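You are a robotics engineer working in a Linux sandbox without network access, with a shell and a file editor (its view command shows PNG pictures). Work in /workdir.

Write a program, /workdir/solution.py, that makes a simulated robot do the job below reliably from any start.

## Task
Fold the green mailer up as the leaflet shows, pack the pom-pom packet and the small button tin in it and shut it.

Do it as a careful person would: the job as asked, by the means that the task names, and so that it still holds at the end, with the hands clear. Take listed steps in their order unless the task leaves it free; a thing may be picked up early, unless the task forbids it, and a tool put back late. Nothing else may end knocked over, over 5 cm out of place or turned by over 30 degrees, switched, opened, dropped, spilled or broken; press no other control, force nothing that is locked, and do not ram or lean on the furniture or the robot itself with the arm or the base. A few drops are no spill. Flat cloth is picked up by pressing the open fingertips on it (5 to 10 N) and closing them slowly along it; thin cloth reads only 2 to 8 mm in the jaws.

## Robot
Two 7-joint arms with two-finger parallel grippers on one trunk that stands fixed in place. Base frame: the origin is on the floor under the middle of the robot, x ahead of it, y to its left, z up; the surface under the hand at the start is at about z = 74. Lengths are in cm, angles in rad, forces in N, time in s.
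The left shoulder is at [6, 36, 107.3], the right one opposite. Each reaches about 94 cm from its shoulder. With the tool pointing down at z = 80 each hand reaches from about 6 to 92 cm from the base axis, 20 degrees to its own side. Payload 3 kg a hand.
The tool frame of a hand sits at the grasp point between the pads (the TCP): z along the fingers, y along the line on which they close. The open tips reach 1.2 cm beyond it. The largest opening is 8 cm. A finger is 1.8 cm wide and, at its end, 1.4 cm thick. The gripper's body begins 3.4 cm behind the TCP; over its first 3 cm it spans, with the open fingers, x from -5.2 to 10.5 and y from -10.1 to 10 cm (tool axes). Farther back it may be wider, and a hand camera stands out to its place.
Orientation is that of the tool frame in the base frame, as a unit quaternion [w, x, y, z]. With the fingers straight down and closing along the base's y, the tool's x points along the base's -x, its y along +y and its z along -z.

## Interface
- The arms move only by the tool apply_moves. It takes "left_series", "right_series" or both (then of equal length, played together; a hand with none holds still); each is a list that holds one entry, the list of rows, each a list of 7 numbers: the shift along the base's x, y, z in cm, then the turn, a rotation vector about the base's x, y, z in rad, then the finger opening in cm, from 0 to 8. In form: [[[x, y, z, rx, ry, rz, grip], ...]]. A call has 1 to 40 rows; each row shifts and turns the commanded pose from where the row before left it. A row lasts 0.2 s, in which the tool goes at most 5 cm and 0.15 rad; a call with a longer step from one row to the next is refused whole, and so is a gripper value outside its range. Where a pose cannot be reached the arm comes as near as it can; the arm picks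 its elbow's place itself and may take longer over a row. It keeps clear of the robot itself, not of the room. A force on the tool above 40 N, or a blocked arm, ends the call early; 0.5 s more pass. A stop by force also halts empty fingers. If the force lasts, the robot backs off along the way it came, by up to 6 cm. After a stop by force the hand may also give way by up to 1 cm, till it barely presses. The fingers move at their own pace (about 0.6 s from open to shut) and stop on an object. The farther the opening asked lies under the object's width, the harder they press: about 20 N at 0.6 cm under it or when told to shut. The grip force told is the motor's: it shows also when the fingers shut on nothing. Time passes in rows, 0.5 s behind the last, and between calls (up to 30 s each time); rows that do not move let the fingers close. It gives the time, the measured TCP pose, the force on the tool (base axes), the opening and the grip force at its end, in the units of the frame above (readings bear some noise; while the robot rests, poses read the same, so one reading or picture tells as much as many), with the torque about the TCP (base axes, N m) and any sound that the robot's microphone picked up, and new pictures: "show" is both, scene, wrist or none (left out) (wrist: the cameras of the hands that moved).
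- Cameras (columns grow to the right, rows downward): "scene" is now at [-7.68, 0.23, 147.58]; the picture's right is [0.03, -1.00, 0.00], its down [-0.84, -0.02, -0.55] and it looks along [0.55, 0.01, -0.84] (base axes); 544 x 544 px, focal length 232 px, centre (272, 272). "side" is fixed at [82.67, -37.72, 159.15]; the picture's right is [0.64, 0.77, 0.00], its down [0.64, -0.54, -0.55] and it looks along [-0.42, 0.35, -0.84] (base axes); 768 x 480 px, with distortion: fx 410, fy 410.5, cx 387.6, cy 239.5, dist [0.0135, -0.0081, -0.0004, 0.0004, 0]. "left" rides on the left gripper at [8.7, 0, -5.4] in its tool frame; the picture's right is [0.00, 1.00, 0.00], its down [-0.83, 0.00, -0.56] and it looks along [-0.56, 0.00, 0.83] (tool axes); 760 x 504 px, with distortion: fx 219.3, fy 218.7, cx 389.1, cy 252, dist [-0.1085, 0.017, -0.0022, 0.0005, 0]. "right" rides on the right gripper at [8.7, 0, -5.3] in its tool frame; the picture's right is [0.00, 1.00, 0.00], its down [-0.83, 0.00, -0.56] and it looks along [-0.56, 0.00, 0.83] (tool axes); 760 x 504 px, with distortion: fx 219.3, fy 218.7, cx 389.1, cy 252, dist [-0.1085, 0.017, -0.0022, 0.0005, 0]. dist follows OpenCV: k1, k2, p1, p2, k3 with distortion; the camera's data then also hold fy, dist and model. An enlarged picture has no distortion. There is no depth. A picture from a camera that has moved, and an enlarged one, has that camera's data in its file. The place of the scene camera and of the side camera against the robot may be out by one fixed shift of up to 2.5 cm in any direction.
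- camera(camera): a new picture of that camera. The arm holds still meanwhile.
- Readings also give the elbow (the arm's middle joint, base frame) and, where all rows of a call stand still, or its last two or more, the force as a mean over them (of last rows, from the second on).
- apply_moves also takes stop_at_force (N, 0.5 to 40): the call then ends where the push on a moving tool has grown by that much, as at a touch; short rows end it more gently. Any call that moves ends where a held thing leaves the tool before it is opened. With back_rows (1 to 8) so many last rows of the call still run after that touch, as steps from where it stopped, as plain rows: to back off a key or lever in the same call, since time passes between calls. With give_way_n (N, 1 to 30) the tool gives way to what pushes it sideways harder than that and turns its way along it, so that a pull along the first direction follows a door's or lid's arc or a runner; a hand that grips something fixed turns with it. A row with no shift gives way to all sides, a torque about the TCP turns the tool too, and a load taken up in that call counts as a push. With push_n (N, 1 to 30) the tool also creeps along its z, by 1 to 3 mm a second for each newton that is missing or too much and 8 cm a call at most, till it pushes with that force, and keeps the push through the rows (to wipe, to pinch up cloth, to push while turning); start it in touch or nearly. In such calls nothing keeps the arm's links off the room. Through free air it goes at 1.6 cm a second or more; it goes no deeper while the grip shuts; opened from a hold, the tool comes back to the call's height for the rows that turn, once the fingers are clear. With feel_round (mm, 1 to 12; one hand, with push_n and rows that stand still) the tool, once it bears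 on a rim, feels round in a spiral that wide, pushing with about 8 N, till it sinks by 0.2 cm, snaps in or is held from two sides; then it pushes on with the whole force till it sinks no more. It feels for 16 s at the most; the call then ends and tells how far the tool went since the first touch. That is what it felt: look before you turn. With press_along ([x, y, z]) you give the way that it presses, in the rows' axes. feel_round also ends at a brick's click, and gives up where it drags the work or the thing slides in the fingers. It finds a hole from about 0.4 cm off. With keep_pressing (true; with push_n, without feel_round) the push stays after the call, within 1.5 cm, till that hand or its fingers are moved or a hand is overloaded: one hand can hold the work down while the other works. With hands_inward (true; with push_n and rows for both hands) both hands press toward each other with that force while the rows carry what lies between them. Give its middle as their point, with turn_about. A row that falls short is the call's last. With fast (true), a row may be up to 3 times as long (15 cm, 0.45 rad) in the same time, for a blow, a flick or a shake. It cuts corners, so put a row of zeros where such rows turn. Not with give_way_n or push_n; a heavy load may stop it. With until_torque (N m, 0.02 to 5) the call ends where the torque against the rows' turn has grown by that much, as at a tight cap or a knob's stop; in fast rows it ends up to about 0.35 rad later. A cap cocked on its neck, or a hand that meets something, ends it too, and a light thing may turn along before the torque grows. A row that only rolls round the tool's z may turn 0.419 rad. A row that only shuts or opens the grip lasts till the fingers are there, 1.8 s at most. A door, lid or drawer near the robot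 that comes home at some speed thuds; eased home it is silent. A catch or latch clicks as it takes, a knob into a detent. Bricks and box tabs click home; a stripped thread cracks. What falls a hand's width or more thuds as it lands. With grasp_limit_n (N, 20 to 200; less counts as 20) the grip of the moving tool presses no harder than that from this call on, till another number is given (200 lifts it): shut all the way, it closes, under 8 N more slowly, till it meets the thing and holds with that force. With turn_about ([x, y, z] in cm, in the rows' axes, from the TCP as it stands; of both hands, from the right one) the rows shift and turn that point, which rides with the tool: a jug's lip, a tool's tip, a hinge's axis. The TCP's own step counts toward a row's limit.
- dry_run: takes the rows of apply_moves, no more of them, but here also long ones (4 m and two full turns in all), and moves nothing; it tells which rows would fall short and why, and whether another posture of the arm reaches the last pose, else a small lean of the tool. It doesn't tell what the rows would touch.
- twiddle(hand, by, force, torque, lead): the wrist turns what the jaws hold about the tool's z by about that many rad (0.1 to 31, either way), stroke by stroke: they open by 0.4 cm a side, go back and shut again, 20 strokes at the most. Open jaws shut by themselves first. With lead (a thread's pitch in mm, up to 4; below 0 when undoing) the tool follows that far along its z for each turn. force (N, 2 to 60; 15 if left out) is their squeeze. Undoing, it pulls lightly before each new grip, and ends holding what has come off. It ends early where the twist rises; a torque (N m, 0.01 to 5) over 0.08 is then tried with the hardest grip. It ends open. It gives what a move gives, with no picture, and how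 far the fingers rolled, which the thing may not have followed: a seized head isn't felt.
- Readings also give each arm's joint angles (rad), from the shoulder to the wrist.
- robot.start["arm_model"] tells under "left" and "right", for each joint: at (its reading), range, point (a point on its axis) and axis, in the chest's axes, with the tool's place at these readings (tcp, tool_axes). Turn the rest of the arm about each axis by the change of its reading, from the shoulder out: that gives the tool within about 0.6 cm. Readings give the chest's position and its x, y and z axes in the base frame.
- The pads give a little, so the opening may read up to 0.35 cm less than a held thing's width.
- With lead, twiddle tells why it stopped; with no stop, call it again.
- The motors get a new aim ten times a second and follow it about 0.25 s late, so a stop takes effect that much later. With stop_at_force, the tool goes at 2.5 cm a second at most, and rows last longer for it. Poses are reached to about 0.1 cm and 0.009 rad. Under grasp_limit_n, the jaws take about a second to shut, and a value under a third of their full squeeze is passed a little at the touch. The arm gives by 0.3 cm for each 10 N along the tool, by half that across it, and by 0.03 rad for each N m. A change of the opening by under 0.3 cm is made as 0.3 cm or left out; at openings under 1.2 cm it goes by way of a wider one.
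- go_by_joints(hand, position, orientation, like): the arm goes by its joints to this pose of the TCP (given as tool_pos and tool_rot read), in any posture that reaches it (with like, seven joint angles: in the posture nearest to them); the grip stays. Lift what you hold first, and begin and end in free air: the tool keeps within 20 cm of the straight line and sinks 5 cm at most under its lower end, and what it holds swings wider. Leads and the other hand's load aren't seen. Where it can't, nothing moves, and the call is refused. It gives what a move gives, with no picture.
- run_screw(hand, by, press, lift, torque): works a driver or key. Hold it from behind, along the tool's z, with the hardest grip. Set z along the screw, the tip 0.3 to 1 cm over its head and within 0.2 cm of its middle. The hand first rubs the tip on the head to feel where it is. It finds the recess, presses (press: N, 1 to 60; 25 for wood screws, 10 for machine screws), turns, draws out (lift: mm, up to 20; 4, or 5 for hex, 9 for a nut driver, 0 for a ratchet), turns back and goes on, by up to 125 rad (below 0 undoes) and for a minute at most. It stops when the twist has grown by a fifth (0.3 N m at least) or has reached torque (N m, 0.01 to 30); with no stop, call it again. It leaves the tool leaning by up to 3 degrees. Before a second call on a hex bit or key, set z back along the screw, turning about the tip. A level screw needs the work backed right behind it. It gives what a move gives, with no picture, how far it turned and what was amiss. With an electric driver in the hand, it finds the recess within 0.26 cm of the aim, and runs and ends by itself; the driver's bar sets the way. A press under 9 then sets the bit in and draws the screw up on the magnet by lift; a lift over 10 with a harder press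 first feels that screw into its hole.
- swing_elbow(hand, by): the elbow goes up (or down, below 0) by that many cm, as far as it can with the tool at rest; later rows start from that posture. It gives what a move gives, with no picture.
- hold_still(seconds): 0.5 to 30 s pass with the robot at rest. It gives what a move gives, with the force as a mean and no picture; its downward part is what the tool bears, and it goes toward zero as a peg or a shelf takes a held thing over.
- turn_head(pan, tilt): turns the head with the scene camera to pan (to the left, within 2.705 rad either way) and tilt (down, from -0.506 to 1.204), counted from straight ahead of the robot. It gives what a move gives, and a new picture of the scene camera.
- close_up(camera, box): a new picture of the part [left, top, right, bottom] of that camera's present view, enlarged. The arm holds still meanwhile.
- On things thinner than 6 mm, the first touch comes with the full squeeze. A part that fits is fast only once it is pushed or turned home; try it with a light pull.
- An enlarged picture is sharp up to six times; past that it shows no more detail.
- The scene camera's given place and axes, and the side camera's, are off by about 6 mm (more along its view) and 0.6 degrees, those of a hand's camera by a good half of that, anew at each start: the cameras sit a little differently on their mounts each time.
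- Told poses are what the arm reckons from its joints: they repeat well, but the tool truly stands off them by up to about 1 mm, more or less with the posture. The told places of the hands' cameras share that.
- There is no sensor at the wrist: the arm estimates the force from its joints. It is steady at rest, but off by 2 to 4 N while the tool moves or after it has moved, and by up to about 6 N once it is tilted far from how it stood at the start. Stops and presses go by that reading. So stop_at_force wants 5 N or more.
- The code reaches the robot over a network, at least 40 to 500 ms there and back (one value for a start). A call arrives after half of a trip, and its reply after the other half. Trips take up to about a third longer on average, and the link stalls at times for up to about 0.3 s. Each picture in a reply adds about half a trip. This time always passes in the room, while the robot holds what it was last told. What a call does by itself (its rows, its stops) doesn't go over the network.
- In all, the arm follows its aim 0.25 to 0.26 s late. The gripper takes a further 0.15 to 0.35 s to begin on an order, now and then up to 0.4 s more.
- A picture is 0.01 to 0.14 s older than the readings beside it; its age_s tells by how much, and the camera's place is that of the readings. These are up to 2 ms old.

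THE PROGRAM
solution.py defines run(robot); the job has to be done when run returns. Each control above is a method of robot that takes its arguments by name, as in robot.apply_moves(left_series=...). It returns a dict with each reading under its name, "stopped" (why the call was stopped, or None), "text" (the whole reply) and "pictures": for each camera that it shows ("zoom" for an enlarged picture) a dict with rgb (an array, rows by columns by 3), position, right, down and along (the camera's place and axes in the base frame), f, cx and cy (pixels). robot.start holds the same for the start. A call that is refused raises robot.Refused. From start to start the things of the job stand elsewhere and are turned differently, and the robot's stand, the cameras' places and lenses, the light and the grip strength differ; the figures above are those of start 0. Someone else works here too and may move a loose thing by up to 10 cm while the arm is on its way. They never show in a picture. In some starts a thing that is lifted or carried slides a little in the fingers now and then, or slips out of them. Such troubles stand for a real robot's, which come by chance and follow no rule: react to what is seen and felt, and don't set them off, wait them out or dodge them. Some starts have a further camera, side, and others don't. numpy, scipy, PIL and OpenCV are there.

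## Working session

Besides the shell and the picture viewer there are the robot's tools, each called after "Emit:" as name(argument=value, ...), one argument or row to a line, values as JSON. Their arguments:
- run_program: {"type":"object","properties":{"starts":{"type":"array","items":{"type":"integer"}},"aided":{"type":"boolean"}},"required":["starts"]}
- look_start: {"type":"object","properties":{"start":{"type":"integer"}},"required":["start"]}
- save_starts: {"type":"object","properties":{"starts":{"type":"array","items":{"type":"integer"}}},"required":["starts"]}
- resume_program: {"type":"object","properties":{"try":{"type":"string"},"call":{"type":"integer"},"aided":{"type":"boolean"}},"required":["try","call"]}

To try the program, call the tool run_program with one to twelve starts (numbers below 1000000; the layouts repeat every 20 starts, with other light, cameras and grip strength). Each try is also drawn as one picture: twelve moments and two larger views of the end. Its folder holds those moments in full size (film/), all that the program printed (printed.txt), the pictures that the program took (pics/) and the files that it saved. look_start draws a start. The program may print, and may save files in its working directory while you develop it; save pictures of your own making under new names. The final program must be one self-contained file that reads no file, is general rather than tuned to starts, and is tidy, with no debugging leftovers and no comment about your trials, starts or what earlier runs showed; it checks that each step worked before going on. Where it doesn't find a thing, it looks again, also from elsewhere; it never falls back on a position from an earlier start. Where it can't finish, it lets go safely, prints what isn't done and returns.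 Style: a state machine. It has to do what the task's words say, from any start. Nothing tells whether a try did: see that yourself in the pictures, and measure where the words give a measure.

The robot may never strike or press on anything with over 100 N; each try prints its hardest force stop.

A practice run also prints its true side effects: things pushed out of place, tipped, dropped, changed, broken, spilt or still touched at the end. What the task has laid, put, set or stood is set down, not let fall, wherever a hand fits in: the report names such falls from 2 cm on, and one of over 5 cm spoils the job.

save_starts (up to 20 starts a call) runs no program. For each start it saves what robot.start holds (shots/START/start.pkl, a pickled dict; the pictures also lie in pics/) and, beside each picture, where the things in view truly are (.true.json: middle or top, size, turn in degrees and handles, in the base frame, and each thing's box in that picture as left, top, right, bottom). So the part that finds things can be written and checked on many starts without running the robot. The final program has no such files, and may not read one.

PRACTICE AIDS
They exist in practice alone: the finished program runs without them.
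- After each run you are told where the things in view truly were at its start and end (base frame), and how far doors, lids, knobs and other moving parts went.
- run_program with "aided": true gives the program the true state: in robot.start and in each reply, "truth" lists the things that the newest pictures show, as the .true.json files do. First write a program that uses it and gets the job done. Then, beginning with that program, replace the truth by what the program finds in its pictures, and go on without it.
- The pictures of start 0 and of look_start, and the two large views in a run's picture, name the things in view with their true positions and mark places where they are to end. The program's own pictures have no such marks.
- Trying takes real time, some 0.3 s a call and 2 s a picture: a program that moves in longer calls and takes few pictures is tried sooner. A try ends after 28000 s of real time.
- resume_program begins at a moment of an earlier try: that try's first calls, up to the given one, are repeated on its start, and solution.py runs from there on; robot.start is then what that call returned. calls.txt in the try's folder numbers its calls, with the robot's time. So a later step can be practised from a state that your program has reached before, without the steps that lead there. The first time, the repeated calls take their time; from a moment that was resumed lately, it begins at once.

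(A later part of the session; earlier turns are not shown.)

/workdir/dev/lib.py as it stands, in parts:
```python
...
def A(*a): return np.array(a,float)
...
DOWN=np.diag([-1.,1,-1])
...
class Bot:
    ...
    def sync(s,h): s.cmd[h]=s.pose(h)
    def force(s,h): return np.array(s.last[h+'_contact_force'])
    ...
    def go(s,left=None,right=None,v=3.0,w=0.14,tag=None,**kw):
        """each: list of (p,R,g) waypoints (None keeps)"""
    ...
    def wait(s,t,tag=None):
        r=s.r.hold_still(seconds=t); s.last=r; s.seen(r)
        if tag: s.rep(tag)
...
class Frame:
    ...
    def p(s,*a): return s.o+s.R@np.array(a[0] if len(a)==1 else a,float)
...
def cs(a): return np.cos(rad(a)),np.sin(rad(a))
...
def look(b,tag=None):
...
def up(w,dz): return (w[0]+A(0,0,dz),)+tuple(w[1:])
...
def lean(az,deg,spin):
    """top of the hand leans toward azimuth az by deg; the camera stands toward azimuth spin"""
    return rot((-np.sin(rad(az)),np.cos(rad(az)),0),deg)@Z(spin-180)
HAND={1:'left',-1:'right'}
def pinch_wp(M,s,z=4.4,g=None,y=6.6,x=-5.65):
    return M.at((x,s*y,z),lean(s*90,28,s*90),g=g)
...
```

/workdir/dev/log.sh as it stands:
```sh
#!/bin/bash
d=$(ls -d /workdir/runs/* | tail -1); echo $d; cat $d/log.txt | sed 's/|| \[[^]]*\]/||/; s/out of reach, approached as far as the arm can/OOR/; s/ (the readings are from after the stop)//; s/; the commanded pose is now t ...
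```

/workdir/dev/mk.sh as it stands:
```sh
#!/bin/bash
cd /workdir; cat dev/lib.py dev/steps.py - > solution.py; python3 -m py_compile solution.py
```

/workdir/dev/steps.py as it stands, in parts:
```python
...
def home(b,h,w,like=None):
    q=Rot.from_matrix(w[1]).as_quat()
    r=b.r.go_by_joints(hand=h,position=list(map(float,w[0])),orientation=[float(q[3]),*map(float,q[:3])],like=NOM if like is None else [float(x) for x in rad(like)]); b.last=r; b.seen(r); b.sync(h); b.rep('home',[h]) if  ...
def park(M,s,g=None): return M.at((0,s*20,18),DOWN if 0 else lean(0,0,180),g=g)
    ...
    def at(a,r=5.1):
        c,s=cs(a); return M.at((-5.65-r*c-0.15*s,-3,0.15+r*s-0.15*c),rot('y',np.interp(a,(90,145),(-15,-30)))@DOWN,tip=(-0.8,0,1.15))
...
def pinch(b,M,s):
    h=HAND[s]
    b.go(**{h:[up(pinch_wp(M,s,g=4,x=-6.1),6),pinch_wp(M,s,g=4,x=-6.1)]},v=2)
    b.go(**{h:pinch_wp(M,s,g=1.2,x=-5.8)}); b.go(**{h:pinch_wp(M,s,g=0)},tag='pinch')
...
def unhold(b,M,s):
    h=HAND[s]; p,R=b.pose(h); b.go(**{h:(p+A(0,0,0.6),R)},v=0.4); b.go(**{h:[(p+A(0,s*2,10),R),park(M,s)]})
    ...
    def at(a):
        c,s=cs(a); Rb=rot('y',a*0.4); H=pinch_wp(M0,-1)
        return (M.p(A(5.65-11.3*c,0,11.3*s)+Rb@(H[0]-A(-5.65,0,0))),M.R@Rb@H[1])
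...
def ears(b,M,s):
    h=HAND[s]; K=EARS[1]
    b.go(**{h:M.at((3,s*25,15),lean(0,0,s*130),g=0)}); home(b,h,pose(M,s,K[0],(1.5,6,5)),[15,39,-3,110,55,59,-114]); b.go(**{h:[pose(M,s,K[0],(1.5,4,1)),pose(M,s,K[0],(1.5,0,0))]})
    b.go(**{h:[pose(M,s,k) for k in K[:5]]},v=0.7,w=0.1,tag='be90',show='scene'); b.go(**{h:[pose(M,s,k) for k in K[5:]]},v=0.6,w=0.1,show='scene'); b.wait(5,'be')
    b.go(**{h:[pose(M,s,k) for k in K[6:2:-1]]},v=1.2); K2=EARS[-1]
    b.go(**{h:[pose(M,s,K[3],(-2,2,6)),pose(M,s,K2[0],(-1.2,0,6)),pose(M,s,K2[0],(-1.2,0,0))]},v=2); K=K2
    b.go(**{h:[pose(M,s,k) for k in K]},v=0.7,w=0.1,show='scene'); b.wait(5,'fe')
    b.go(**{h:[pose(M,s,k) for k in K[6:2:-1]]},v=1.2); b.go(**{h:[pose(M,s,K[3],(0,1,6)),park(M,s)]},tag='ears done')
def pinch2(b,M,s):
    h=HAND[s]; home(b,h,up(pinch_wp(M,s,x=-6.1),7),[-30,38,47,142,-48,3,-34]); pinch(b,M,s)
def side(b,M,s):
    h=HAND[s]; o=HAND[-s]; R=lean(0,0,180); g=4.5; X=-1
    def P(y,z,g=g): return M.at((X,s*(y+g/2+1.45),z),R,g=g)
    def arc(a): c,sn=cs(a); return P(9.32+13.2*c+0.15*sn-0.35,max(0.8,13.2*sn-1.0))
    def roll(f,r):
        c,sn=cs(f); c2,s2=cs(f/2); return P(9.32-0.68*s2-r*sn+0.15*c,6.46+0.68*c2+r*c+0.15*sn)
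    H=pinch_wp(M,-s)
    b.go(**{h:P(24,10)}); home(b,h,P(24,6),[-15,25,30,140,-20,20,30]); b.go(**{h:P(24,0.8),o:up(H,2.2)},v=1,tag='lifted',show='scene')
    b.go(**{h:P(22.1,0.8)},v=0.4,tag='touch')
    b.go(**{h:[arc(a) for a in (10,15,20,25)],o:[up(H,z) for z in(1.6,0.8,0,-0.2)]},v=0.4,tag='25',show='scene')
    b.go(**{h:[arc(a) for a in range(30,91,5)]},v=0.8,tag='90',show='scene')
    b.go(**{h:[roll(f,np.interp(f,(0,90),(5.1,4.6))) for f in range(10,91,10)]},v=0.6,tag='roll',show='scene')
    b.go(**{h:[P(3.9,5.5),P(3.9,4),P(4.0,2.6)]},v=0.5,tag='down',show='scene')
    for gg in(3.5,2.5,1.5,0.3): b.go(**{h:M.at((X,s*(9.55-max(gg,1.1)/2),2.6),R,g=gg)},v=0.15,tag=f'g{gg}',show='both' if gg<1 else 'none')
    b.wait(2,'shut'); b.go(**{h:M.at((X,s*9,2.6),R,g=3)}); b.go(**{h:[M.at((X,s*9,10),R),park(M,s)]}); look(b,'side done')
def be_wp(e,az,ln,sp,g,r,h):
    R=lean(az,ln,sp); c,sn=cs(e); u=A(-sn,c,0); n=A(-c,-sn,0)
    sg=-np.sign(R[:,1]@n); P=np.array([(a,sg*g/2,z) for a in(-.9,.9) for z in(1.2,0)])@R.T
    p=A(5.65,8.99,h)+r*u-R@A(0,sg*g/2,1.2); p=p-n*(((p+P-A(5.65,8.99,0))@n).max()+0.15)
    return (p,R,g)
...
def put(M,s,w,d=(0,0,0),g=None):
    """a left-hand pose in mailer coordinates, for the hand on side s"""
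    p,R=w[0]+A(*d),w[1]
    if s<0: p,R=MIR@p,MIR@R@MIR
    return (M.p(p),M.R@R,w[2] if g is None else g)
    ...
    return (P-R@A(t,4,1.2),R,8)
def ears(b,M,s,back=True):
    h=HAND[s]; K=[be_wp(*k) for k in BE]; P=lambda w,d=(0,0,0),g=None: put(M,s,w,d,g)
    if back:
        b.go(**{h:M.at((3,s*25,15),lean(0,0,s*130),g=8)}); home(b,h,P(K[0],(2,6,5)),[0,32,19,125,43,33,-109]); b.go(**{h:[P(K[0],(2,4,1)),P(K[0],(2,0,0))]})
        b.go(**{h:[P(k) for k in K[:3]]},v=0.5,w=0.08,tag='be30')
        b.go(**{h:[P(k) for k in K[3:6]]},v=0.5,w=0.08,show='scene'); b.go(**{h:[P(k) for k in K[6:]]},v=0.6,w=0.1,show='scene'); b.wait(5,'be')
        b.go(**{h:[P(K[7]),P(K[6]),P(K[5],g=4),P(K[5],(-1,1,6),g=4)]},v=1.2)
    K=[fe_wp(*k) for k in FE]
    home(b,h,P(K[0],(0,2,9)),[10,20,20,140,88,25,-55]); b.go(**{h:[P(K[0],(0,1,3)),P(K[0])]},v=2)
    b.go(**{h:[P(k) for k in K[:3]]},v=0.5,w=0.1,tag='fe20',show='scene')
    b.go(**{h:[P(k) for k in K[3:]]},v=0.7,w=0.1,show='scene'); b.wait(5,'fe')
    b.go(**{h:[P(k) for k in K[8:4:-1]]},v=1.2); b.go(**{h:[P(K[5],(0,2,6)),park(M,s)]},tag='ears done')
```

```bash
cd /workdir; python3 - <<'E'
s=open('dev/steps.py').read()
s=s.replace("home(b,h,P(K[0],(0,2,9)),[10,20,20,140,88,25,-55]); b.go(**{h:[P(K[0],(0,1,3)),P(K[0])]},v=2)","home(b,h,P(K[0],(0,3,9)),[10,20,20,140,88,25,-55]); b.go(**{h:[P(K[0],(-2,2,6)),P(K[0],(-2,0,0.3)),P(K[0])]},v=2)")
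a=s.index('def side(b,M,s)'); e=s.index('def be_wp')
s=s[:a]+s[e:]
s+='''def raise_side(b,M,s,lift=3.0):
    h=HAND[s]; o=HAND[-s]; P=lambda w,d=(0,0,0),g=None: put(M,s,w,d,g); H=pinch_wp(M,-s)
    def pad(y,z,ln,x): R=lean(90,ln,180); return (A(x,y,z)-R@A(0,4,1.2),R,8)
    def arc(a):
        c,sn=cs(a); ln=np.interp(a,(30,90),(33,15)); cl,sl=cs(ln); x=np.interp(a,(15,60),(-4.2,-2))
        return pad(9.32+13.2*c+0.15*sn-1.5*sl+np.interp(a,(50,90),(0,0.3)),0.15+13.2*sn-1.5*cl,ln,x)
    home(b,h,P(pad(24.5,8,33,-4.2)),[0,25,20,135,75,40,-55]); b.go(**{h:P(pad(24,1.15,33,-4.2)),o:up(H,lift)},v=1,tag='lifted',show='scene')
    b.go(**{h:P(pad(21.6,1.15,33,-4.2))},v=0.4,tag='hook',show='scene')
    b.go(**{h:[P(pad(21.4,1.3,33,-4.2)),P(arc(15))],o:[up(H,0.3),up(H,-0.2)]},v=0.4,tag='down',show='scene')
    b.go(**{h:[P(arc(a)) for a in range(20,51,5)]},v=0.8,tag='50',show='scene')
    b.go(**{h:[P(arc(a)) for a in range(55,91,5)]},v=0.8,tag='90',show='scene'); b.wait(4,'held')
    b.go(**{h:[P(arc(a)) for a in range(85,44,-10)]+[P(arc(45),(0,1,5))]},v=1.5); look(b,'raised')
def roll_side(b,M,s):
    h=HAND[s]; R=lean(0,0,180); g=4.5; X=-1.5
    def P(y,z,g=g): return M.at((X,s*(y+g/2+1.45),z),R,g=g)
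    def arc(a): c,sn=cs(a); return P(9.32+13.2*c+0.15*sn,13.2*sn-1.3)
    def roll(f,r):
        c,sn=cs(f); c2,s2=cs(f/2); return P(9.32-0.68*s2-r*sn+0.15*c,6.46+0.68*c2+r*c+0.15*sn)
    b.go(**{h:[up(arc(38),8),arc(38)]},v=2)
    b.go(**{h:[arc(a) for a in range(45,91,5)]},v=0.8,tag='90',show='scene')
    b.go(**{h:[roll(f,np.interp(f,(0,90),(5.1,4.9))) for f in range(10,51,10)]},v=0.6,tag='roll50',show='scene')
    b.go(**{h:[roll(f,np.interp(f,(0,90),(5.1,4.9))) for f in range(60,91,10)]},v=0.6,tag='roll90',show='scene')
    b.go(**{h:[P(3.8,5.5),P(3.8,4),P(3.9,2.6)]},v=0.5,tag='down',show='scene')
    for gg in(3.5,2.5,1.5,0.3): b.go(**{h:M.at((X,s*(9.55-max(gg,1.1)/2),2.6),R,g=gg)},v=0.15,tag=f'g{gg}',show='both' if gg<1 else 'none')
    b.wait(2,'shut'); b.go(**{h:M.at((X,s*9,2.6),R,g=3)}); b.go(**{h:[M.at((X,s*9,10),R),park(M,s)]}); look(b,'side done')
'''
s=s.replace("def ears(b,M,s,back=True)","def ears(b,M,s,back=True)")
open('dev/steps.py','w').write(s)
E
grep -n "31[0-9]\.[0-9] s" runs/030*/calls.txt
dev/mk.sh <<'E'
def run(robot):
    b=Bot(robot); b.grip['right']=8; b.grip['left']=4; M=look(b,'start'); b.joints=True
    b.cmd['right']=(b.cmd['right'][0]-A(0,0,0.44),b.cmd['right'][1])
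    ears(b,M,1,back=False); unhold(b,M,-1); M=look(b,'ears')
    pinch2(b,M,1); raise_side(b,M,-1); roll_side(b,M,-1)
E
```

```text
146:146 311.2 s hold_still
147:147 313.8 s apply_moves
148:148 316.2 s go_by_joints
149:149 318.2 s apply_moves
```

Emit:
resume_program(
  try="030_start15",
  call=147,
  aided=true,
)

```text
start 15: the program ran to its end; ended at 403 s after 37 calls; force stops 0; side effects: kit mailer front is still touched; picture: runs/031_start15/film.png
truly, at the start (base frame, cm): green mailer middle [48.0, -5.0, 74.1], turned -71.0 degrees; pom-pom packet middle [48.7, 37.9, 74.9], turned 66.0 degrees; green mailer inside top [48.4, -4.8, 74.3], turned -71.0 degrees; small button tin middle [53.1, -38.1, 74.9], turned -72.0 degrees; green mailer left lid wing middle [61.1, 10.7, 74.1], turned to 0.0 degrees (shut 90.0, open 0.0); end board middle [55.5, 50.3, 79.1], turned -90.0 degrees; green mailer right inner wall middle [54.4, -23.3, 74.1], turned to 0.0 degrees (shut 90.0, open 0.0); green mailer left back ear middle [52.5, 8.7, 74.1], turned to 0.0 degrees (shut 90.0, open 0.0); green mailer right wall top middle [53.3, -20.1, 74.1], turned to 0.0 degrees (shut 90.0, open 0.0); green mailer right outer wall middle [52.1, -16.8, 74.1], turned to -0.0 degrees (shut 90.0, open 0.0); green mailer right front ear middle [43.6, -18.7, 74.1], turned to -0.0 degrees (shut 90.0, open 0.0); green mailer left inner wall middle [41.7, 13.4, 74.1], turned to 0.0 degrees (shut 90.0, open 0.0); green mailer left wall top middle [42.8, 10.1, 74.1], turned to 0.0 degrees (shut 90.0, open 0.0); green mailer right back ear middle [60.0, -13.0, 74.1], turned to 0.0 degrees (shut 90.0, open 0.0); green mailer left outer wall middle [43.9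, 6.8, 74.1], turned to -0.0 degrees (shut 90.0, open 0.0); green mailer tuck flap middle [72.3, 3.5, 74.1], turned to -0.0 degrees (shut 90.0, open 0.0)
truly, at the end (base frame, cm): green mailer middle [51.6, -0.1, 74.2], turned -91.0 degrees; pom-pom packet middle [48.7, 37.9, 74.9], turned 66.0 degrees; green mailer inside top [52.0, -0.1, 74.3], turned -91.0 degrees; small button tin middle [53.1, -38.1, 74.9], turned -72.0 degrees; green mailer left front ear middle [48.5, 9.3, 77.2], turned to 80.9 degrees (shut 90.0, open 0.0); green mailer front wall middle [45.9, 0.0, 77.3], turned to 89.8 degrees (shut 90.0, open 0.0); green mailer left outer wall middle [51.7, 12.4, 74.2], turned to 0.4 degrees (shut 90.0, open 0.0); green mailer left back ear middle [55.7, 9.6, 77.7], turned to 73.9 degrees (shut 90.0, open 0.0); green mailer left wall top middle [51.7, 15.9, 74.2], turned to -0.1 degrees (shut 90.0, open 0.0); green mailer back wall middle [58.0, -0.1, 77.2], turned to 76.2 degrees (shut 90.0, open 0.0); green mailer right lid wing middle [59.2, -10.7, 85.8], turned to -0.7 degrees (shut 90.0, open 0.0); green mailer left inner wall middle [51.8, 19.3, 74.2], turned to 0.1 degrees (shut 90.0, open 0.0); green mailer right inner wall middle [51.4, -10.9, 81.2], turned to 68.0 degrees (shut 90.0, open 0.0); green mailer left lid wing middle [59.4, 10.4, 85.8], turned to -0.6 degrees (shut 90.0, open 0.0); green mailer right wall top middle [51.4, -13.5, 79.3], turned to 31.4 degrees (shut 90.0, open 0.0); green mailer lid middle [59.2, -0.2, 85.7], turned to 8.4 degrees (shut 90.0, open 0.0)
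truly, parts that move: green mailer left lid wing turns from 90 (shut) to 0 (open) degrees: 0 at the start, -0.7 to 0.6 on the way, -0.6 at the end; green mailer right inner wall turns from 90 (shut) to 0 (open) degrees: 0 at the start, 0 to 115.5 on the way, 68 at the end; green mailer left back ear turns from 90 (shut) to 0 (open) degrees: 0 at the start, -1.3 to 127.8 on the way, 73.9 at the end; green mailer right wall top turns from 90 (shut) to 0 (open) degrees: 0 at the start, -0.1 to 63.5 on the way, 31.4 at the end; green mailer right outer wall turns from 90 (shut) to 0 (open) degrees: -0 at the start, -0.1 to 90.4 on the way, 89.3 at the end; green mailer right front ear turns from 90 (shut) to 0 (open) degrees: -0 at the start, -4.4 to 138 on the way, 89.5 at the end; green mailer left inner wall turns from 90 (shut) to 0 (open) degrees: 0 at the start, 0 to 0.2 on the way, 0.1 at the end; green mailer left wall top turns from 90 (shut) to 0 (open) degrees: 0 at the start, -0.2 to 0 on the way, -0.1 at the end
```

```bash
cd /workdir; dev/log.sh
```

```text
/workdir/runs/031_start15
<start> [51.44 -0.09] 0.3 || -90 0 lid=8 front=74 Lbe=74 Rbe=74 Lfe=-4 Rfe=80
[home] t=316 |l F=0,0,-2 lq=[26,0,-1,151,77,34,-42] || -90 0 Lbe=74 Rbe=74 Lfe=-4 Rfe=80
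[fe20] t=321 |l F=-3,1,-0 lq=[24,21,3,138,88,31,-55] || -90 0 front=83 Lbe=74 Rbe=74 Lfe=20 Rfe=80
[fe] t=332 |l F=1,0,-0 |r ERR=[ 0.02 -0.01  0.44] 0d F=-1,0,12 lq=[28,25,6,129,85,28,-45] rq=[-20,33,29,138,-28,11,-56] || -90 0 lid=8 back=76 front=74 Lbe=74 Rbe=74 Lfe=139 Rfe=80
[ears done] t=336 |l F=1,-0,1 lq=[28,1,-9,139,0,39,19] || -90 0 Lbe=74 Rbe=74 Lfe=81 Rfe=80
<ears> [51.57 -0.1 ] -0.3 || -90 0 Lbe=74 Rbe=74 Lfe=81 Rfe=80
[home] t=344 |l F=0,0,0 lq=[-45,38,66,145,-39,12,-38] || -90 0 tuck=1 lid=8 back=76 front=74 Lbe=74 Lfe=81 Rfe=80
[pinch] t=348 |l F=-1,0,2 g=0.27 lq=[-29,42,47,141,-44,3,-38] || -91 0 lid=8 back=75 front=90 Lbe=74 Lfe=81 Rfe=80
[home] t=351 |r F=-1,-0,-2 rq=[-6,8,19,147,63,33,-44] || -91 0 back=74 front=90 Lbe=74 Lfe=81 Rfe=80
[lifted] t=353 |l F=-1,-0,-2 g=0.27 |r F=-0,1,-0 lq=[-36,41,55,143,-42,7,-38] rq=[-6,21,20,143,71,26,-55] || -91 15 back=74 front=75 Lbe=74 Rbe=74 Lfe=81 Rfe=80
[hook] t=355 |r F=-1,-2,-1 rq=[-4,22,22,142,73,24,-53] || -90 15 back=74 front=75 Lbe=74 Rbe=74 Lfe=81 Rfe=80 Ro=1
[down] t=357 |l F=-1,1,6 g=0.27 |r F=-1,-1,-1 lq=[-29,42,47,141,-44,3,-38] rq=[-4,20,22,143,72,25,-52] || -90 0 back=74 front=90 Lbe=74 Rbe=74 Lfe=81 Rfe=80 Ro=10 Rt=5 Ri=5
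[50] t=361 |r F=-1,-1,-1 rq=[2,11,21,143,55,24,-26] || -90 0 back=74 front=89 Lbe=74 Rbe=74 Lfe=81 Rfe=84 Ro=39 Rt=11 Ri=10
[90] t=365 |r F=-1,-1,-1 rq=[18,12,15,136,22,23,13] || -90 0 lid=8 front=90 Lbe=74 Rbe=87 Lfe=81 Rfe=89 Ro=83 Rt=7 Ri=7
[held] t=370 |l F=2,1,6 g=0.27 |r F=-1,-0,-0 lq=[-29,42,47,141,-44,3,-38] rq=[18,12,15,136,22,23,13] || -90 0 lid=8 front=90 Lbe=74 Rbe=87 Lfe=81 Rfe=89 Ro=84 Rt=7 Ri=6
<raised> [51.62  0.02] -0.6 || -91 0 back=72 front=90 Lbe=74 Lfe=81 Rfe=86 Ro=44 Rt=1 Ri=1
[90] t=380 |r F=0,-0,-1 rq=[8,11,17,138,-6,30,32] || -91 0 back=72 front=90 Lbe=74 Rbe=88 Lfe=81 Rfe=89 Ro=86 Rt=4 Ri=4
[roll50] t=383 |r F=-0,1,2 rq=[12,16,17,134,-9,29,38] || -90 0 lid=8 front=90 Lbe=74 Rbe=93 Lfe=81 Rfe=90 Ro=90 Rt=33 Ri=14
[roll90] t=385 |r F=-0,-0,2 rq=[15,21,15,132,-12,26,42] || -90 0 back=72 front=90 Lbe=74 Rbe=94 Lfe=81 Rfe=89 Ro=88 Rt=64 Ri=26
[down] t=388 |r ERR=[-0.15  0.19  0.39] 1d F=0,3,6 rq=[17,28,13,131,-15,21,44] || -90 0 back=73 front=90 Lbe=74 Rbe=91 Lfe=81 Rfe=90 Ro=89 Rt=41 Ri=98
[g3.5] t=390 |r ERR=[-0.2   0.21  0.22] 0d F=-3,3,7 g=3.74 rq=[17,28,12,131,-15,21,44] || -91 0 back=73 front=90 Lbe=74 Rbe=89 Lfe=81 Rfe=90 Ro=89 Rt=36 Ri=108
[g2.5] t=392 |r ERR=[-0.15  0.28  0.23] 1d F=0,7,4 g=3.0 rq=[17,28,13,132,-15,20,43] || -91 0 back=73 front=90 Lbe=74 Rbe=89 Lfe=81 Rfe=90 Ro=90 Rt=36 Ri=114
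[g1.5] t=394 |r ERR=[-0.21  0.49  0.22] 1d F=-3,12,6 g=2.77 rq=[17,27,12,132,-15,20,43] || -91 0 back=74 front=90 Lbe=74 Rbe=89 Lfe=81 Rfe=90 Ro=90 Rt=38 Ri=115
[g0.3] t=395 |r ERR=[-0.24  0.56  0.24] 1d F=-3,13,6 g=2.57 rq=[17,27,12,132,-15,20,43] || -91 0 back=74 front=90 Lbe=74 Rbe=89 Lfe=81 Rfe=90 Ro=90 Rt=40 Ri=115
[shut] t=398 |l ERR=[-0.   -0.37  0.13] 1d F=2,-8,5 g=0.27 |r ERR=[-0.22  0.43  0.21] 1d F=-3,11,6 g=2.34 lq=[-28,42,47,141,-44,2,-38] rq=[16,27,12,132,-15,20,43] || -91 0 back=76 front=90 Lbe=74 Rbe=89 Lfe=81 Rfe=90 Ro=90 Rt=42 R
<side done> [51.57 -0.08] -0.7 || -91 0 lid=8 back=76 front=90 Lbe=74 Lfe=81 Rt=31 Ri=68
```

```bash
cd /workdir; cat >> dev/steps.py <<'E'
def nudge(b,M,s,x=3.3):
    h=HAND[s]; P=lambda x,z: M.at((x,s*4,z),DOWN,g=0)
    b.go(**{h:[M.at((4,s*20,27),DOWN,g=0),P(15.5,27),P(15.5,20)]}); b.go(**{h:[P(10,21),P(x,21.3)]},v=0.8); b.wait(2); look(b,'nudge')
    b.go(**{h:[P(9,21.3),P(11,27)]},v=0.5); b.go(**{h:M.at((2,s*20,27),DOWN)}); look(b,'nudged')
E
awk '$2>365 && $2<380' runs/031*/calls.txt
dev/mk.sh <<'E'
def run(robot):
    b=Bot(robot); b.grip['right']=8; b.grip['left']=0; M=look(b,'start'); 
    nudge(b,M,-1); roll_side(b,M,-1)
E
```

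```text
169 369.6 s hold_still
170 372.9 s apply_moves
171 373.1 s camera
172 375.4 s apply_moves
```

Emit:
resume_program(
  try="031_start15",
  call=171,
  aided=true,
)

```text
start 15: the program ran to its end; ended at 420 s after 21 calls; force stops 1, the hardest at 40 N; side effects: none; picture: runs/032_start15/film.png
truly, at the start (base frame, cm): green mailer middle [48.0, -5.0, 74.1], turned -71.0 degrees; pom-pom packet middle [48.7, 37.9, 74.9], turned 66.0 degrees; green mailer inside top [48.4, -4.8, 74.3], turned -71.0 degrees; small button tin middle [53.1, -38.1, 74.9], turned -72.0 degrees; green mailer left lid wing middle [61.1, 10.7, 74.1], turned to 0.0 degrees (shut 90.0, open 0.0); end board middle [55.5, 50.3, 79.1], turned -90.0 degrees; green mailer right inner wall middle [54.4, -23.3, 74.1], turned to 0.0 degrees (shut 90.0, open 0.0); green mailer left back ear middle [52.5, 8.7, 74.1], turned to 0.0 degrees (shut 90.0, open 0.0); green mailer right wall top middle [53.3, -20.1, 74.1], turned to 0.0 degrees (shut 90.0, open 0.0); green mailer right outer wall middle [52.1, -16.8, 74.1], turned to -0.0 degrees (shut 90.0, open 0.0); green mailer right front ear middle [43.6, -18.7, 74.1], turned to -0.0 degrees (shut 90.0, open 0.0); green mailer left inner wall middle [41.7, 13.4, 74.1], turned to 0.0 degrees (shut 90.0, open 0.0); green mailer left wall top middle [42.8, 10.1, 74.1], turned to 0.0 degrees (shut 90.0, open 0.0); green mailer right back ear middle [60.0, -13.0, 74.1], turned to 0.0 degrees (shut 90.0, open 0.0); green mailer left outer wall middle [43.9, 6.8, 74.1], turned to -0.0 degrees (shut 90.0, open 0.0); green mailer tuck flap middle [72.3, 3.5, 74.1], turned to -0.0 degrees (shut 90.0, open 0.0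)
truly, at the end (base frame, cm): green mailer middle [49.3, 2.4, 74.1], turned -98.0 degrees; pom-pom packet middle [48.7, 37.9, 74.9], turned 66.0 degrees; green mailer inside top [49.7, 2.3, 74.3], turned -98.0 degrees; small button tin middle [53.1, -38.1, 74.9], turned -72.0 degrees; green mailer left front ear middle [46.1, 12.3, 77.9], turned to 80.9 degrees (shut 90.0, open 0.0); green mailer front wall middle [42.5, 3.4, 77.0], turned to 66.9 degrees (shut 90.0, open 0.0); green mailer left outer wall middle [51.1, 14.8, 74.2], turned to 0.1 degrees (shut 90.0, open 0.0); green mailer left back ear middle [57.5, 11.6, 77.7], turned to 59.1 degrees (shut 90.0, open 0.0); green mailer back wall middle [57.3, 1.2, 76.1], turned to 37.2 degrees (shut 90.0, open 0.0); green mailer right front ear middle [43.4, -6.3, 77.9], turned to 80.0 degrees (shut 90.0, open 0.0); green mailer left wall top middle [51.6, 18.2, 74.2], turned to -0.2 degrees (shut 90.0, open 0.0); green mailer lid middle [59.7, 0.8, 83.5], turned to 54.0 degrees (shut 90.0, open 0.0); green mailer right lid wing middle [58.4, -9.6, 83.5], turned to -6.3 degrees (shut 90.0, open 0.0); green mailer left lid wing middle [61.5, 11.2, 83.5], turned to -7.0 degrees (shut 90.0, open 0.0); green mailer left inner wall middle [52.1, 21.6, 74.2], turned to -0.0 degrees (shut 90.0, open 0.0); green mailer tuck flap middle [59.6, 0.9, 91.7], turned to -0.9 degrees (shut 90.0, open 0.0)
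truly, parts that move: green mailer left lid wing turns from 90 (shut) to 0 (open) degrees: 0 at the start, -22.4 to 0 on the way, -7 at the end; green mailer right inner wall turns from 90 (shut) to 0 (open) degrees: 0 at the start, 0 to 0.1 on the way, 0.1 at the end; green mailer left back ear turns from 90 (shut) to 0 (open) degrees: 0 at the start, 0 to 74.1 on the way, 59.1 at the end; green mailer right wall top turns from 90 (shut) to 0 (open) degrees: 0 at the start, -0.1 to 0 on the way, -0.1 at the end; green mailer right outer wall turns from 90 (shut) to 0 (open) degrees: -0 at the start, -0 to 2.1 on the way, 0.2 at the end; green mailer right front ear turns from 90 (shut) to 0 (open) degrees: -0 at the start, -0 to 80.3 on the way, 80 at the end; green mailer left inner wall turns from 90 (shut) to 0 (open) degrees: 0 at the start, 0 to 0.1 on the way, -0 at the end; green mailer left wall top turns from 90 (shut) to 0 (open) degrees: 0 at the start, -0.2 to 0 on the way, -0.2 at the end
```

```bash
cd /workdir; dev/log.sh
```

```text
/workdir/runs/032_start15
<start> [50.4  -1.61] 8.1 || -82 0 lid=8 back=75 front=86 Lbe=74 Rbe=74 Lfe=79 Rfe=80
<nudge> [48.53 -2.8 ] -3.0 || -93 4 Lw=-18 tuck=10 lid=23 back=75 front=85 Lbe=74 Lfe=79 Rfe=80 Lo=4
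<nudged> [48.47 -2.8 ] -3.2 || -93 3 Lw=-6 tuck=2 lid=11 back=78 front=87 Lbe=74 Lfe=78 Rfe=80 Lo=3
[90] t=400 |r F=-1,-0,1 || -94 3 Lw=-6 front=88 Lbe=74 Rbe=74 Lfe=77 Rfe=80 Lo=3
[roll50] t=403 |r ERR=[ 0.34 -0.37  0.25] 2d F=3,-11,7 || -91 0 Lw=-22 Rw=-1 lid=22 back=72 front=91 Lbe=74 Rbe=74 Lfe=104 Rfe=80 Lo=1
[roll90] t=405 |r ERR=[0.18 0.03 0.32] 1d F=0,-3,6 || -96 10 Rw=-2 lid=78 front=75 Lbe=74 Rbe=74 Lfe=81 Rfe=80 Ro=2
[down] t=408 |r F=-0,2,0 || -99 0 Rw=-6 back=37 front=67 Lbe=59 Rbe=61 Lfe=81 Rfe=80
[g3.5] t=409 |r F=-1,1,-1 || -99 0 Rw=-6 back=37 front=67 Lbe=59 Rbe=61 Lfe=81 Rfe=80
[g2.5] t=411 |r F=-1,2,0 || -99 0 Rw=-6 back=37 front=67 Lbe=59 Rbe=61 Lfe=81 Rfe=80
[g1.5] t=412 |r F=-1,2,0 || -99 0 Rw=-6 back=37 front=67 Lbe=59 Rbe=56 Lfe=81 Rfe=80
[g0.3] t=413 |r F=-0,1,0 || -98 0 Rw=-6 back=37 front=67 Lbe=59 Rbe=58 Lfe=81 Rfe=80
[shut] t=416 |l ERR=[-0.19 -0.09 -0.38] 0d F=1,0,0 |r F=-0,1,0 || -98 0 Rw=-6 back=37 front=67 Lbe=59 Rbe=58 Lfe=81 Rfe=80
<side done> [49.27  2.39] -8.2 || -98 0 Lw=-7 Rw=-6 tuck=-1 lid=54 back=37 front=67 Lbe=59 Lfe=81 Rfe=80
```

```bash
cd /workdir; diff <(head -172 runs/031*/calls.txt) <(head -172 runs/032*/calls.txt) | head -30; cat runs/032*/printed.txt | head
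```

```text
159,172c159,172
< 159 344.0 s go_by_joints
< 160 345.5 s apply_moves
< 161 346.9 s apply_moves
< 162 348.2 s apply_moves
< 163 350.6 s go_by_joints
< 164 352.7 s apply_moves
< 165 354.6 s apply_moves
< 166 357.4 s apply_moves
< 167 360.9 s apply_moves
< 168 364.9 s apply_moves
< 169 369.6 s hold_still
< 170 372.9 s apply_moves
< 171 373.1 s camera
< 172 375.4 s apply_moves
---
> 159 344.4 s go_by_joints
> 160 345.9 s apply_moves
> 161 347.2 s apply_moves
> 162 348.6 s apply_moves
> 163 351.0 s go_by_joints
> 164 353.1 s apply_moves
> 165 355.0 s apply_moves
> 166 357.8 s apply_moves
> 167 361.3 s apply_moves
> 168 365.3 s apply_moves
> 169 370.0 s hold_still
> 170 373.3 s apply_moves
> 171 373.4 s camera
> 172 373.7 s camera
```

View /workdir/runs/032_start15/film.png

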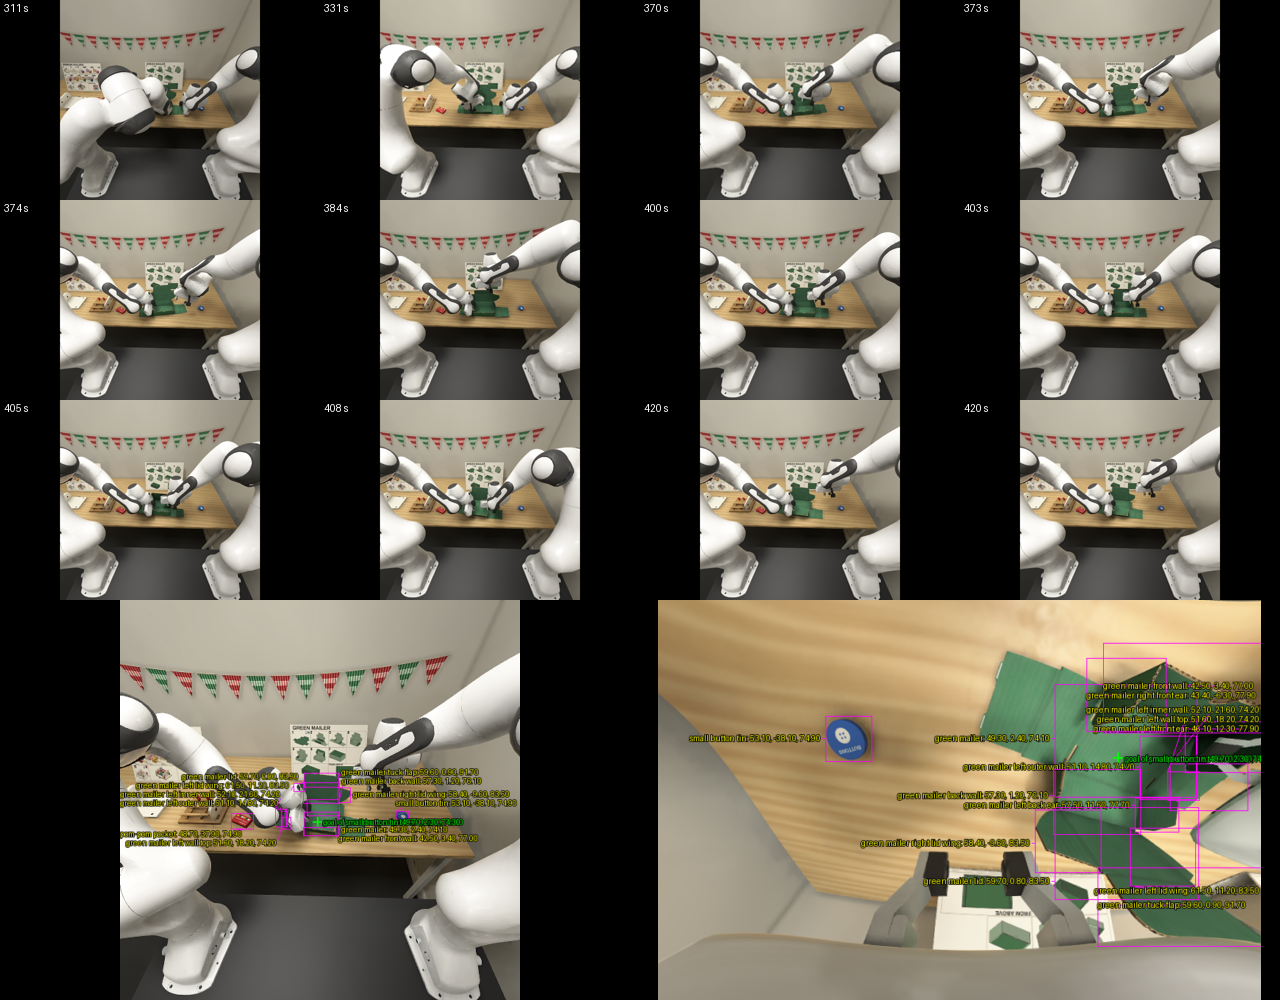

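```bash
cd /workdir; cat >> dev/steps.py <<'E'
def stage(b,M,s,w,like,far=(-2,27,15)):
    """go to the orientation of w and the posture like, well off the mailer"""
    h=HAND[s]; p=M.p(far[0],s*far[1],far[2]); b.go(**{h:(p,None,w[2])}); home(b,h,(p,w[1]),like)
def pinch2(b,M,s):
    stage(b,M,s,pinch_wp(M,s,g=4),[-30,30,40,140,-30,20,-40],far=(-7,22,15)); pinch(b,M,s)
E
python3 - <<'E'
s=open('/workdir/dev/steps.py').read()
s=s.replace("home(b,h,P(pad(24.5,8,33,-4.2)),[0,25,20,135,75,40,-55]);","stage(b,M,s,P(pad(24.5,8,33,-4.2)),[0,25,20,135,75,40,-55]); b.go(**{h:P(pad(24.5,6,33,-4.2))});")
open('/workdir/dev/steps.py','w').write(s)
E
dev/mk.sh <<'E'
def run(robot):
    b=Bot(robot); b.grip['right']=8; b.grip['left']=4; M=look(b,'start')
    b.cmd['right']=(b.cmd['right'][0]-A(0,0,0.44),b.cmd['right'][1])
    ears(b,M,1,back=False); unhold(b,M,-1); M=look(b,'ears')
    pinch2(b,M,1); raise_side(b,M,-1); nudge(b,M,-1); roll_side(b,M,-1)
E
```

```text
(no output)
```

Emit:
resume_program(
  try="030_start15",
  call=147,
  aided=true,
)

```text
start 15: the program ran to its end; ended at 431 s after 47 calls; force stops 0; side effects: kit mailer front is still touched; picture: runs/033_start15/film.png
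truly, at the start (base frame, cm): green mailer middle [48.0, -5.0, 74.1], turned -71.0 degrees; pom-pom packet middle [48.7, 37.9, 74.9], turned 66.0 degrees; green mailer inside top [48.4, -4.8, 74.3], turned -71.0 degrees; small button tin middle [53.1, -38.1, 74.9], turned -72.0 degrees; green mailer left lid wing middle [61.1, 10.7, 74.1], turned to 0.0 degrees (shut 90.0, open 0.0); end board middle [55.5, 50.3, 79.1], turned -90.0 degrees; green mailer right inner wall middle [54.4, -23.3, 74.1], turned to 0.0 degrees (shut 90.0, open 0.0); green mailer left back ear middle [52.5, 8.7, 74.1], turned to 0.0 degrees (shut 90.0, open 0.0); green mailer right wall top middle [53.3, -20.1, 74.1], turned to 0.0 degrees (shut 90.0, open 0.0); green mailer right outer wall middle [52.1, -16.8, 74.1], turned to -0.0 degrees (shut 90.0, open 0.0); green mailer right front ear middle [43.6, -18.7, 74.1], turned to -0.0 degrees (shut 90.0, open 0.0); green mailer left inner wall middle [41.7, 13.4, 74.1], turned to 0.0 degrees (shut 90.0, open 0.0); green mailer left wall top middle [42.8, 10.1, 74.1], turned to 0.0 degrees (shut 90.0, open 0.0); green mailer right back ear middle [60.0, -13.0, 74.1], turned to 0.0 degrees (shut 90.0, open 0.0); green mailer left outer wall middle [43.9, 6.8, 74.1], turned to -0.0 degrees (shut 90.0, open 0.0); green mailer tuck flap middle [72.3, 3.5, 74.1], turned to -0.0 degrees (shut 90.0, open 0.0)
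truly, at the end (base frame, cm): green mailer middle [51.7, 0.0, 74.2], turned -90.0 degrees; pom-pom packet middle [48.7, 37.9, 74.9], turned 66.0 degrees; green mailer inside top [52.1, 0.0, 74.4], turned -90.0 degrees; small button tin middle [53.1, -38.1, 74.9], turned -72.0 degrees; green mailer left front ear middle [48.5, 9.4, 77.2], turned to 81.1 degrees (shut 90.0, open 0.0); green mailer front wall middle [46.0, 0.1, 77.4], turned to 89.9 degrees (shut 90.0, open 0.0); green mailer left outer wall middle [51.7, 12.5, 74.2], turned to 0.8 degrees (shut 90.0, open 0.0); green mailer left back ear middle [55.4, 9.7, 77.5], turned to 73.9 degrees (shut 90.0, open 0.0); green mailer left wall top middle [51.7, 16.0, 74.2], turned to -0.0 degrees (shut 90.0, open 0.0); green mailer right lid wing middle [58.3, -10.4, 86.1], turned to -0.7 degrees (shut 90.0, open 0.0); green mailer back wall middle [57.8, 0.0, 77.4], turned to 80.6 degrees (shut 90.0, open 0.0); green mailer left lid wing middle [58.4, 10.7, 85.9], turned to -1.4 degrees (shut 90.0, open 0.0); green mailer left inner wall middle [51.7, 19.4, 74.2], turned to 0.1 degrees (shut 90.0, open 0.0); green mailer right wall top middle [51.6, -13.3, 79.6], turned to 33.4 degrees (shut 90.0, open 0.0); green mailer right inner wall middle [51.6, -10.5, 81.1], turned to 72.0 degrees (shut 90.0, open 0.0); green mailer lid middle [58.3, 0.1, 86.0], turned to 9.8 degrees (shut 90.0, open 0.0)
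truly, parts that move: green mailer left lid wing turns from 90 (shut) to 0 (open) degrees: 0 at the start, -1.6 to 0 on the way, -1.4 at the end; green mailer right inner wall turns from 90 (shut) to 0 (open) degrees: 0 at the start, 0 to 121.9 on the way, 72 at the end; green mailer left back ear turns from 90 (shut) to 0 (open) degrees: 0 at the start, 0 to 74.1 on the way, 73.9 at the end; green mailer right wall top turns from 90 (shut) to 0 (open) degrees: 0 at the start, -0.1 to 66.8 on the way, 33.4 at the end; green mailer right outer wall turns from 90 (shut) to 0 (open) degrees: -0 at the start, -0 to 90.4 on the way, 89.7 at the end; green mailer right front ear turns from 90 (shut) to 0 (open) degrees: -0 at the start, -0 to 90 on the way, 89.5 at the end; green mailer left inner wall turns from 90 (shut) to 0 (open) degrees: 0 at the start, 0 to 0.1 on the way, 0.1 at the end; green mailer left wall top turns from 90 (shut) to 0 (open) degrees: 0 at the start, -0.1 to 0 on the way, -0 at the end
```

```bash
cd /workdir; dev/log.sh | tail -22
```

```text
<ears> [51.57 -0.1 ] -0.3 || -90 0 Lbe=74 Rbe=74 Lfe=81 Rfe=80
[pinch] t=352 |l F=-1,-0,0 g=0.27 || -90 0 lid=8 back=74 front=90 Lbe=74 Lfe=81 Rfe=80
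[lifted] t=359 |l F=0,-0,-2 g=0.27 |r F=-0,1,-2 || -90 15 back=74 front=75 Lbe=74 Rbe=74 Lfe=81 Rfe=80
[hook] t=360 |r F=0,-1,-1 || -90 15 back=74 front=75 Lbe=74 Rbe=74 Lfe=81 Rfe=80
[down] t=363 |l F=-2,1,8 g=0.27 |r F=1,-1,-2 || -90 0 back=74 front=90 Lbe=74 Rbe=74 Lfe=81 Rfe=80 Ro=10 Rt=5 Ri=5
[50] t=367 |r F=-1,-2,-1 || -89 0 back=74 front=89 Lbe=74 Rbe=74 Lfe=81 Rfe=84 Ro=38 Rt=12 Ri=11
[90] t=371 |r F=-0,-1,-0 || -90 0 lid=8 front=90 Lbe=74 Rbe=87 Lfe=81 Rfe=89 Ro=83 Rt=8 Ri=7
[held] t=376 |l ERR=[0.12 0.08 0.21] 0d F=-0,0,7 g=0.27 |r F=-0,-0,-0 || -90 0 lid=8 front=90 Lbe=74 Rbe=87 Lfe=81 Rfe=89 Ro=84 Rt=7 Ri=6
<raised> [51.72  0.1 ] 0.0 || -90 0 back=72 front=90 Lbe=74 Lfe=81 Rfe=86 Ro=44 Rt=1 Ri=1
<nudge> [51.63  0.07] -0.4 || -90 0 Lw=-2 tuck=3 lid=13 back=90 front=90 Lbe=74 Lfe=81 Rfe=85
<nudged> [51.67  0.1 ] -0.1 || -90 0 Lw=-1 lid=10 back=82 front=90 Lbe=74 Rbe=75 Lfe=81 Rfe=85
[90] t=405 |r ERR=[-0.38 -0.05 -0.03] 0d F=-0,0,-1 || -90 0 back=76 front=90 Lbe=74 Rbe=88 Lfe=81 Rfe=89 Ro=85 Rt=4 Ri=4
[roll50] t=408 |r ERR=[-0.41  0.04  0.01] 0d F=-0,1,3 || -90 0 lid=10 front=90 Lbe=74 Rbe=92 Lfe=81 Rfe=90 Ro=90 Rt=33 Ri=14
[roll90] t=410 |r ERR=[-0.44  0.01 -0.  ] 0d F=-1,1,2 || -90 0 back=76 front=90 Lbe=74 Rbe=93 Lfe=81 Rfe=89 Ro=88 Rt=67 Ri=23
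[down] t=413 |r ERR=[-0.37  0.09  0.01] 0d F=0,1,2 || -90 0 back=77 front=90 Lbe=74 Rbe=90 Lfe=81 Rfe=89 Ro=89 Rt=54 Ri=89
  STOP g3.5 stopped in row 2 (right hand): the held thing left the tool
[g3.5] t=415 |r F=0,3,1 || -90 0 back=77 front=90 Lbe=74 Rbe=89 Lfe=81 Rfe=89 Ro=89 Rt=51 Ri=98
[g2.5] t=417 |r F=-4,5,1 || -90 0 back=78 front=89 Lbe=74 Rbe=89 Lfe=81 Rfe=90 Ro=89 Rt=48 Ri=109
[g1.5] t=419 |r ERR=[-0.09  0.24  0.05] 0d F=-4,7,1 g=1.79 || -90 0 back=78 front=89 Lbe=74 Rbe=89 Lfe=81 Rfe=90 Ro=90 Rt=51 Ri=116
[g0.3] t=425 |r F=-3,4,0 g=0.94 || -90 0 back=80 front=89 Lbe=74 Rbe=90 Lfe=81 Rfe=90 Ro=90 Rt=57 Ri=122
[shut] t=428 |l F=2,-4,-1 g=0.27 |r F=-3,5,0 g=0.9 || -90 0 back=81 front=89 Lbe=74 Rbe=90 Lfe=81 Rfe=90 Ro=90 Rt=59 Ri=120
<side done> [51.67  0.02] -0.1 || -90 1 Lw=-1 lid=10 back=81 front=90 Lbe=74 Lfe=81 Lo=1 Rt=33 Ri=72
```

```bash
cd /workdir; python3 - <<'E'
s=open('/workdir/dev/steps.py').read()
a=s.index("    for gg in(3.5,2.5,1.5,0.3): b.go(**{h:M.at((X,s*(9.55"); e=s.index('def nudge')
s=s[:a]+'''    for gg in(3.3,2.3,1.3): b.go(**{h:M.at((X,s*(9.55-max(gg,1.1)/2),2.6),R,g=gg)},v=0.15,tag=f'g{gg}')
    for z in (2.3,2.0,1.8,1.6,1.4,1.2):
        b.go(**{h:M.at((X,s*9,z),R)},v=0.1,tag=f'z{z}')
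        if b.force(h)[2]>25: break
    b.go(**{h:M.at((X,s*9,z),R,g=0.3)},show='both')
    b.wait(3,'shut'); b.go(**{h:M.at((X,s*9,z),R,g=3)},tag='open'); b.go(**{h:[M.at((X,s*9,10),R),park(M,s)]}); look(b,'side done')
'''+s[e:]
s=s.replace("b.go(**{h:M.at((2,s*20,27),DOWN)}); look(b,'nudged')","b.go(**{h:M.at((2,s*20,27),DOWN)}); b.sync(h); look(b,'nudged')")
open('/workdir/dev/steps.py','w').write(s)
E
dev/mk.sh <<'E'
def run(robot):
    b=Bot(robot); b.grip['right']=8; b.grip['left']=4; M=look(b,'start')
    b.cmd['right']=(b.cmd['right'][0]-A(0,0,0.44),b.cmd['right'][1])
    ears(b,M,1,back=False); unhold(b,M,-1); M=look(b,'ears')
    pinch2(b,M,1); raise_side(b,M,-1); nudge(b,M,-1); roll_side(b,M,-1)
E
```

```text
(no output)
```

Emit:
resume_program(
  try="030_start15",
  call=147,
  aided=true,
)

```text
start 15: the program ran to its end; ended at 438 s after 53 calls; force stops 0; side effects: kit mailer front is still touched; picture: runs/034_start15/film.png
truly, at the start (base frame, cm): green mailer middle [48.0, -5.0, 74.1], turned -71.0 degrees; pom-pom packet middle [48.7, 37.9, 74.9], turned 66.0 degrees; green mailer inside top [48.4, -4.8, 74.3], turned -71.0 degrees; small button tin middle [53.1, -38.1, 74.9], turned -72.0 degrees; green mailer left lid wing middle [61.1, 10.7, 74.1], turned to 0.0 degrees (shut 90.0, open 0.0); end board middle [55.5, 50.3, 79.1], turned -90.0 degrees; green mailer right inner wall middle [54.4, -23.3, 74.1], turned to 0.0 degrees (shut 90.0, open 0.0); green mailer left back ear middle [52.5, 8.7, 74.1], turned to 0.0 degrees (shut 90.0, open 0.0); green mailer right wall top middle [53.3, -20.1, 74.1], turned to 0.0 degrees (shut 90.0, open 0.0); green mailer right outer wall middle [52.1, -16.8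, 74.1], turned to -0.0 degrees (shut 90.0, open 0.0); green mailer right front ear middle [43.6, -18.7, 74.1], turned to -0.0 degrees (shut 90.0, open 0.0); green mailer left inner wall middle [41.7, 13.4, 74.1], turned to 0.0 degrees (shut 90.0, open 0.0); green mailer left wall top middle [42.8, 10.1, 74.1], turned to 0.0 degrees (shut 90.0, open 0.0); green mailer right back ear middle [60.0, -13.0, 74.1], turned to 0.0 degrees (shut 90.0, open 0.0); green mailer left outer wall middle [43.9, 6.8, 74.1], turned to -0.0 degrees (shut 90.0, open 0.0); green mailer tuck flap middle [72.3, 3.5, 74.1], turned to -0.0 degrees (shut 90.0, open 0.0)
truly, at the end (base frame, cm): green mailer middle [51.7, -0.1, 74.2], turned -90.0 degrees; pom-pom packet middle [48.7, 37.9, 74.9], turned 66.0 degrees; green mailer inside top [52.1, -0.1, 74.4], turned -90.0 degrees; small button tin middle [53.1, -38.1, 74.9], turned -72.0 degrees; green mailer left front ear middle [48.5, 9.3, 77.2], turned to 81.1 degrees (shut 90.0, open 0.0); green mailer front wall middle [46.0, -0.1, 77.4], turned to 89.8 degrees (shut 90.0, open 0.0); green mailer left outer wall middle [51.7, 12.4, 74.2], turned to 0.7 degrees (shut 90.0, open 0.0); green mailer left back ear middle [55.5, 9.6, 77.5], turned to 73.9 degrees (shut 90.0, open 0.0); green mailer left wall top middle [51.7, 15.9, 74.2], turned to -0.1 degrees (shut 90.0, open 0.0); green mailer right lid wing middle [58.2, -10.5, 86.1], turned to -0.6 degrees (shut 90.0, open 0.0); green mailer back wall middle [57.8, -0.1, 77.4], turned to 81.0 degrees (shut 90.0, open 0.0); green mailer left lid wing middle [58.3, 10.5, 85.9], turned to -1.4 degrees (shut 90.0, open 0.0); green mailer left inner wall middle [51.7, 19.3, 74.2], turned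 to 0.1 degrees (shut 90.0, open 0.0); green mailer right wall top middle [51.7, -13.4, 79.6], turned to 35.2 degrees (shut 90.0, open 0.0); green mailer right inner wall middle [51.7, -10.6, 81.1], turned to 70.9 degrees (shut 90.0, open 0.0); green mailer lid middle [58.2, 0.0, 86.0], turned to 9.9 degrees (shut 90.0, open 0.0)
truly, parts that move: green mailer left lid wing turns from 90 (shut) to 0 (open) degrees: 0 at the start, -1.6 to 0 on the way, -1.4 at the end; green mailer right inner wall turns from 90 (shut) to 0 (open) degrees: 0 at the start, 0 to 121.1 on the way, 70.9 at the end; green mailer left back ear turns from 90 (shut) to 0 (open) degrees: 0 at the start, 0 to 74.1 on the way, 73.9 at the end; green mailer right wall top turns from 90 (shut) to 0 (open) degrees: 0 at the start, -0.1 to 64.1 on the way, 35.2 at the end; green mailer right outer wall turns from 90 (shut) to 0 (open) degrees: -0 at the start, -0 to 90.4 on the way, 89.3 at the end; green mailer right front ear turns from 90 (shut) to 0 (open) degrees: -0 at the start, -0 to 90 on the way, 89.5 at the end; green mailer left inner wall turns from 90 (shut) to 0 (open) degrees: 0 at the start, 0 to 0.1 on the way, 0.1 at the end; green mailer left wall top turns from 90 (shut) to 0 (open) degrees: 0 at the start, -0.1 to 0 on the way, -0.1 at the end
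```

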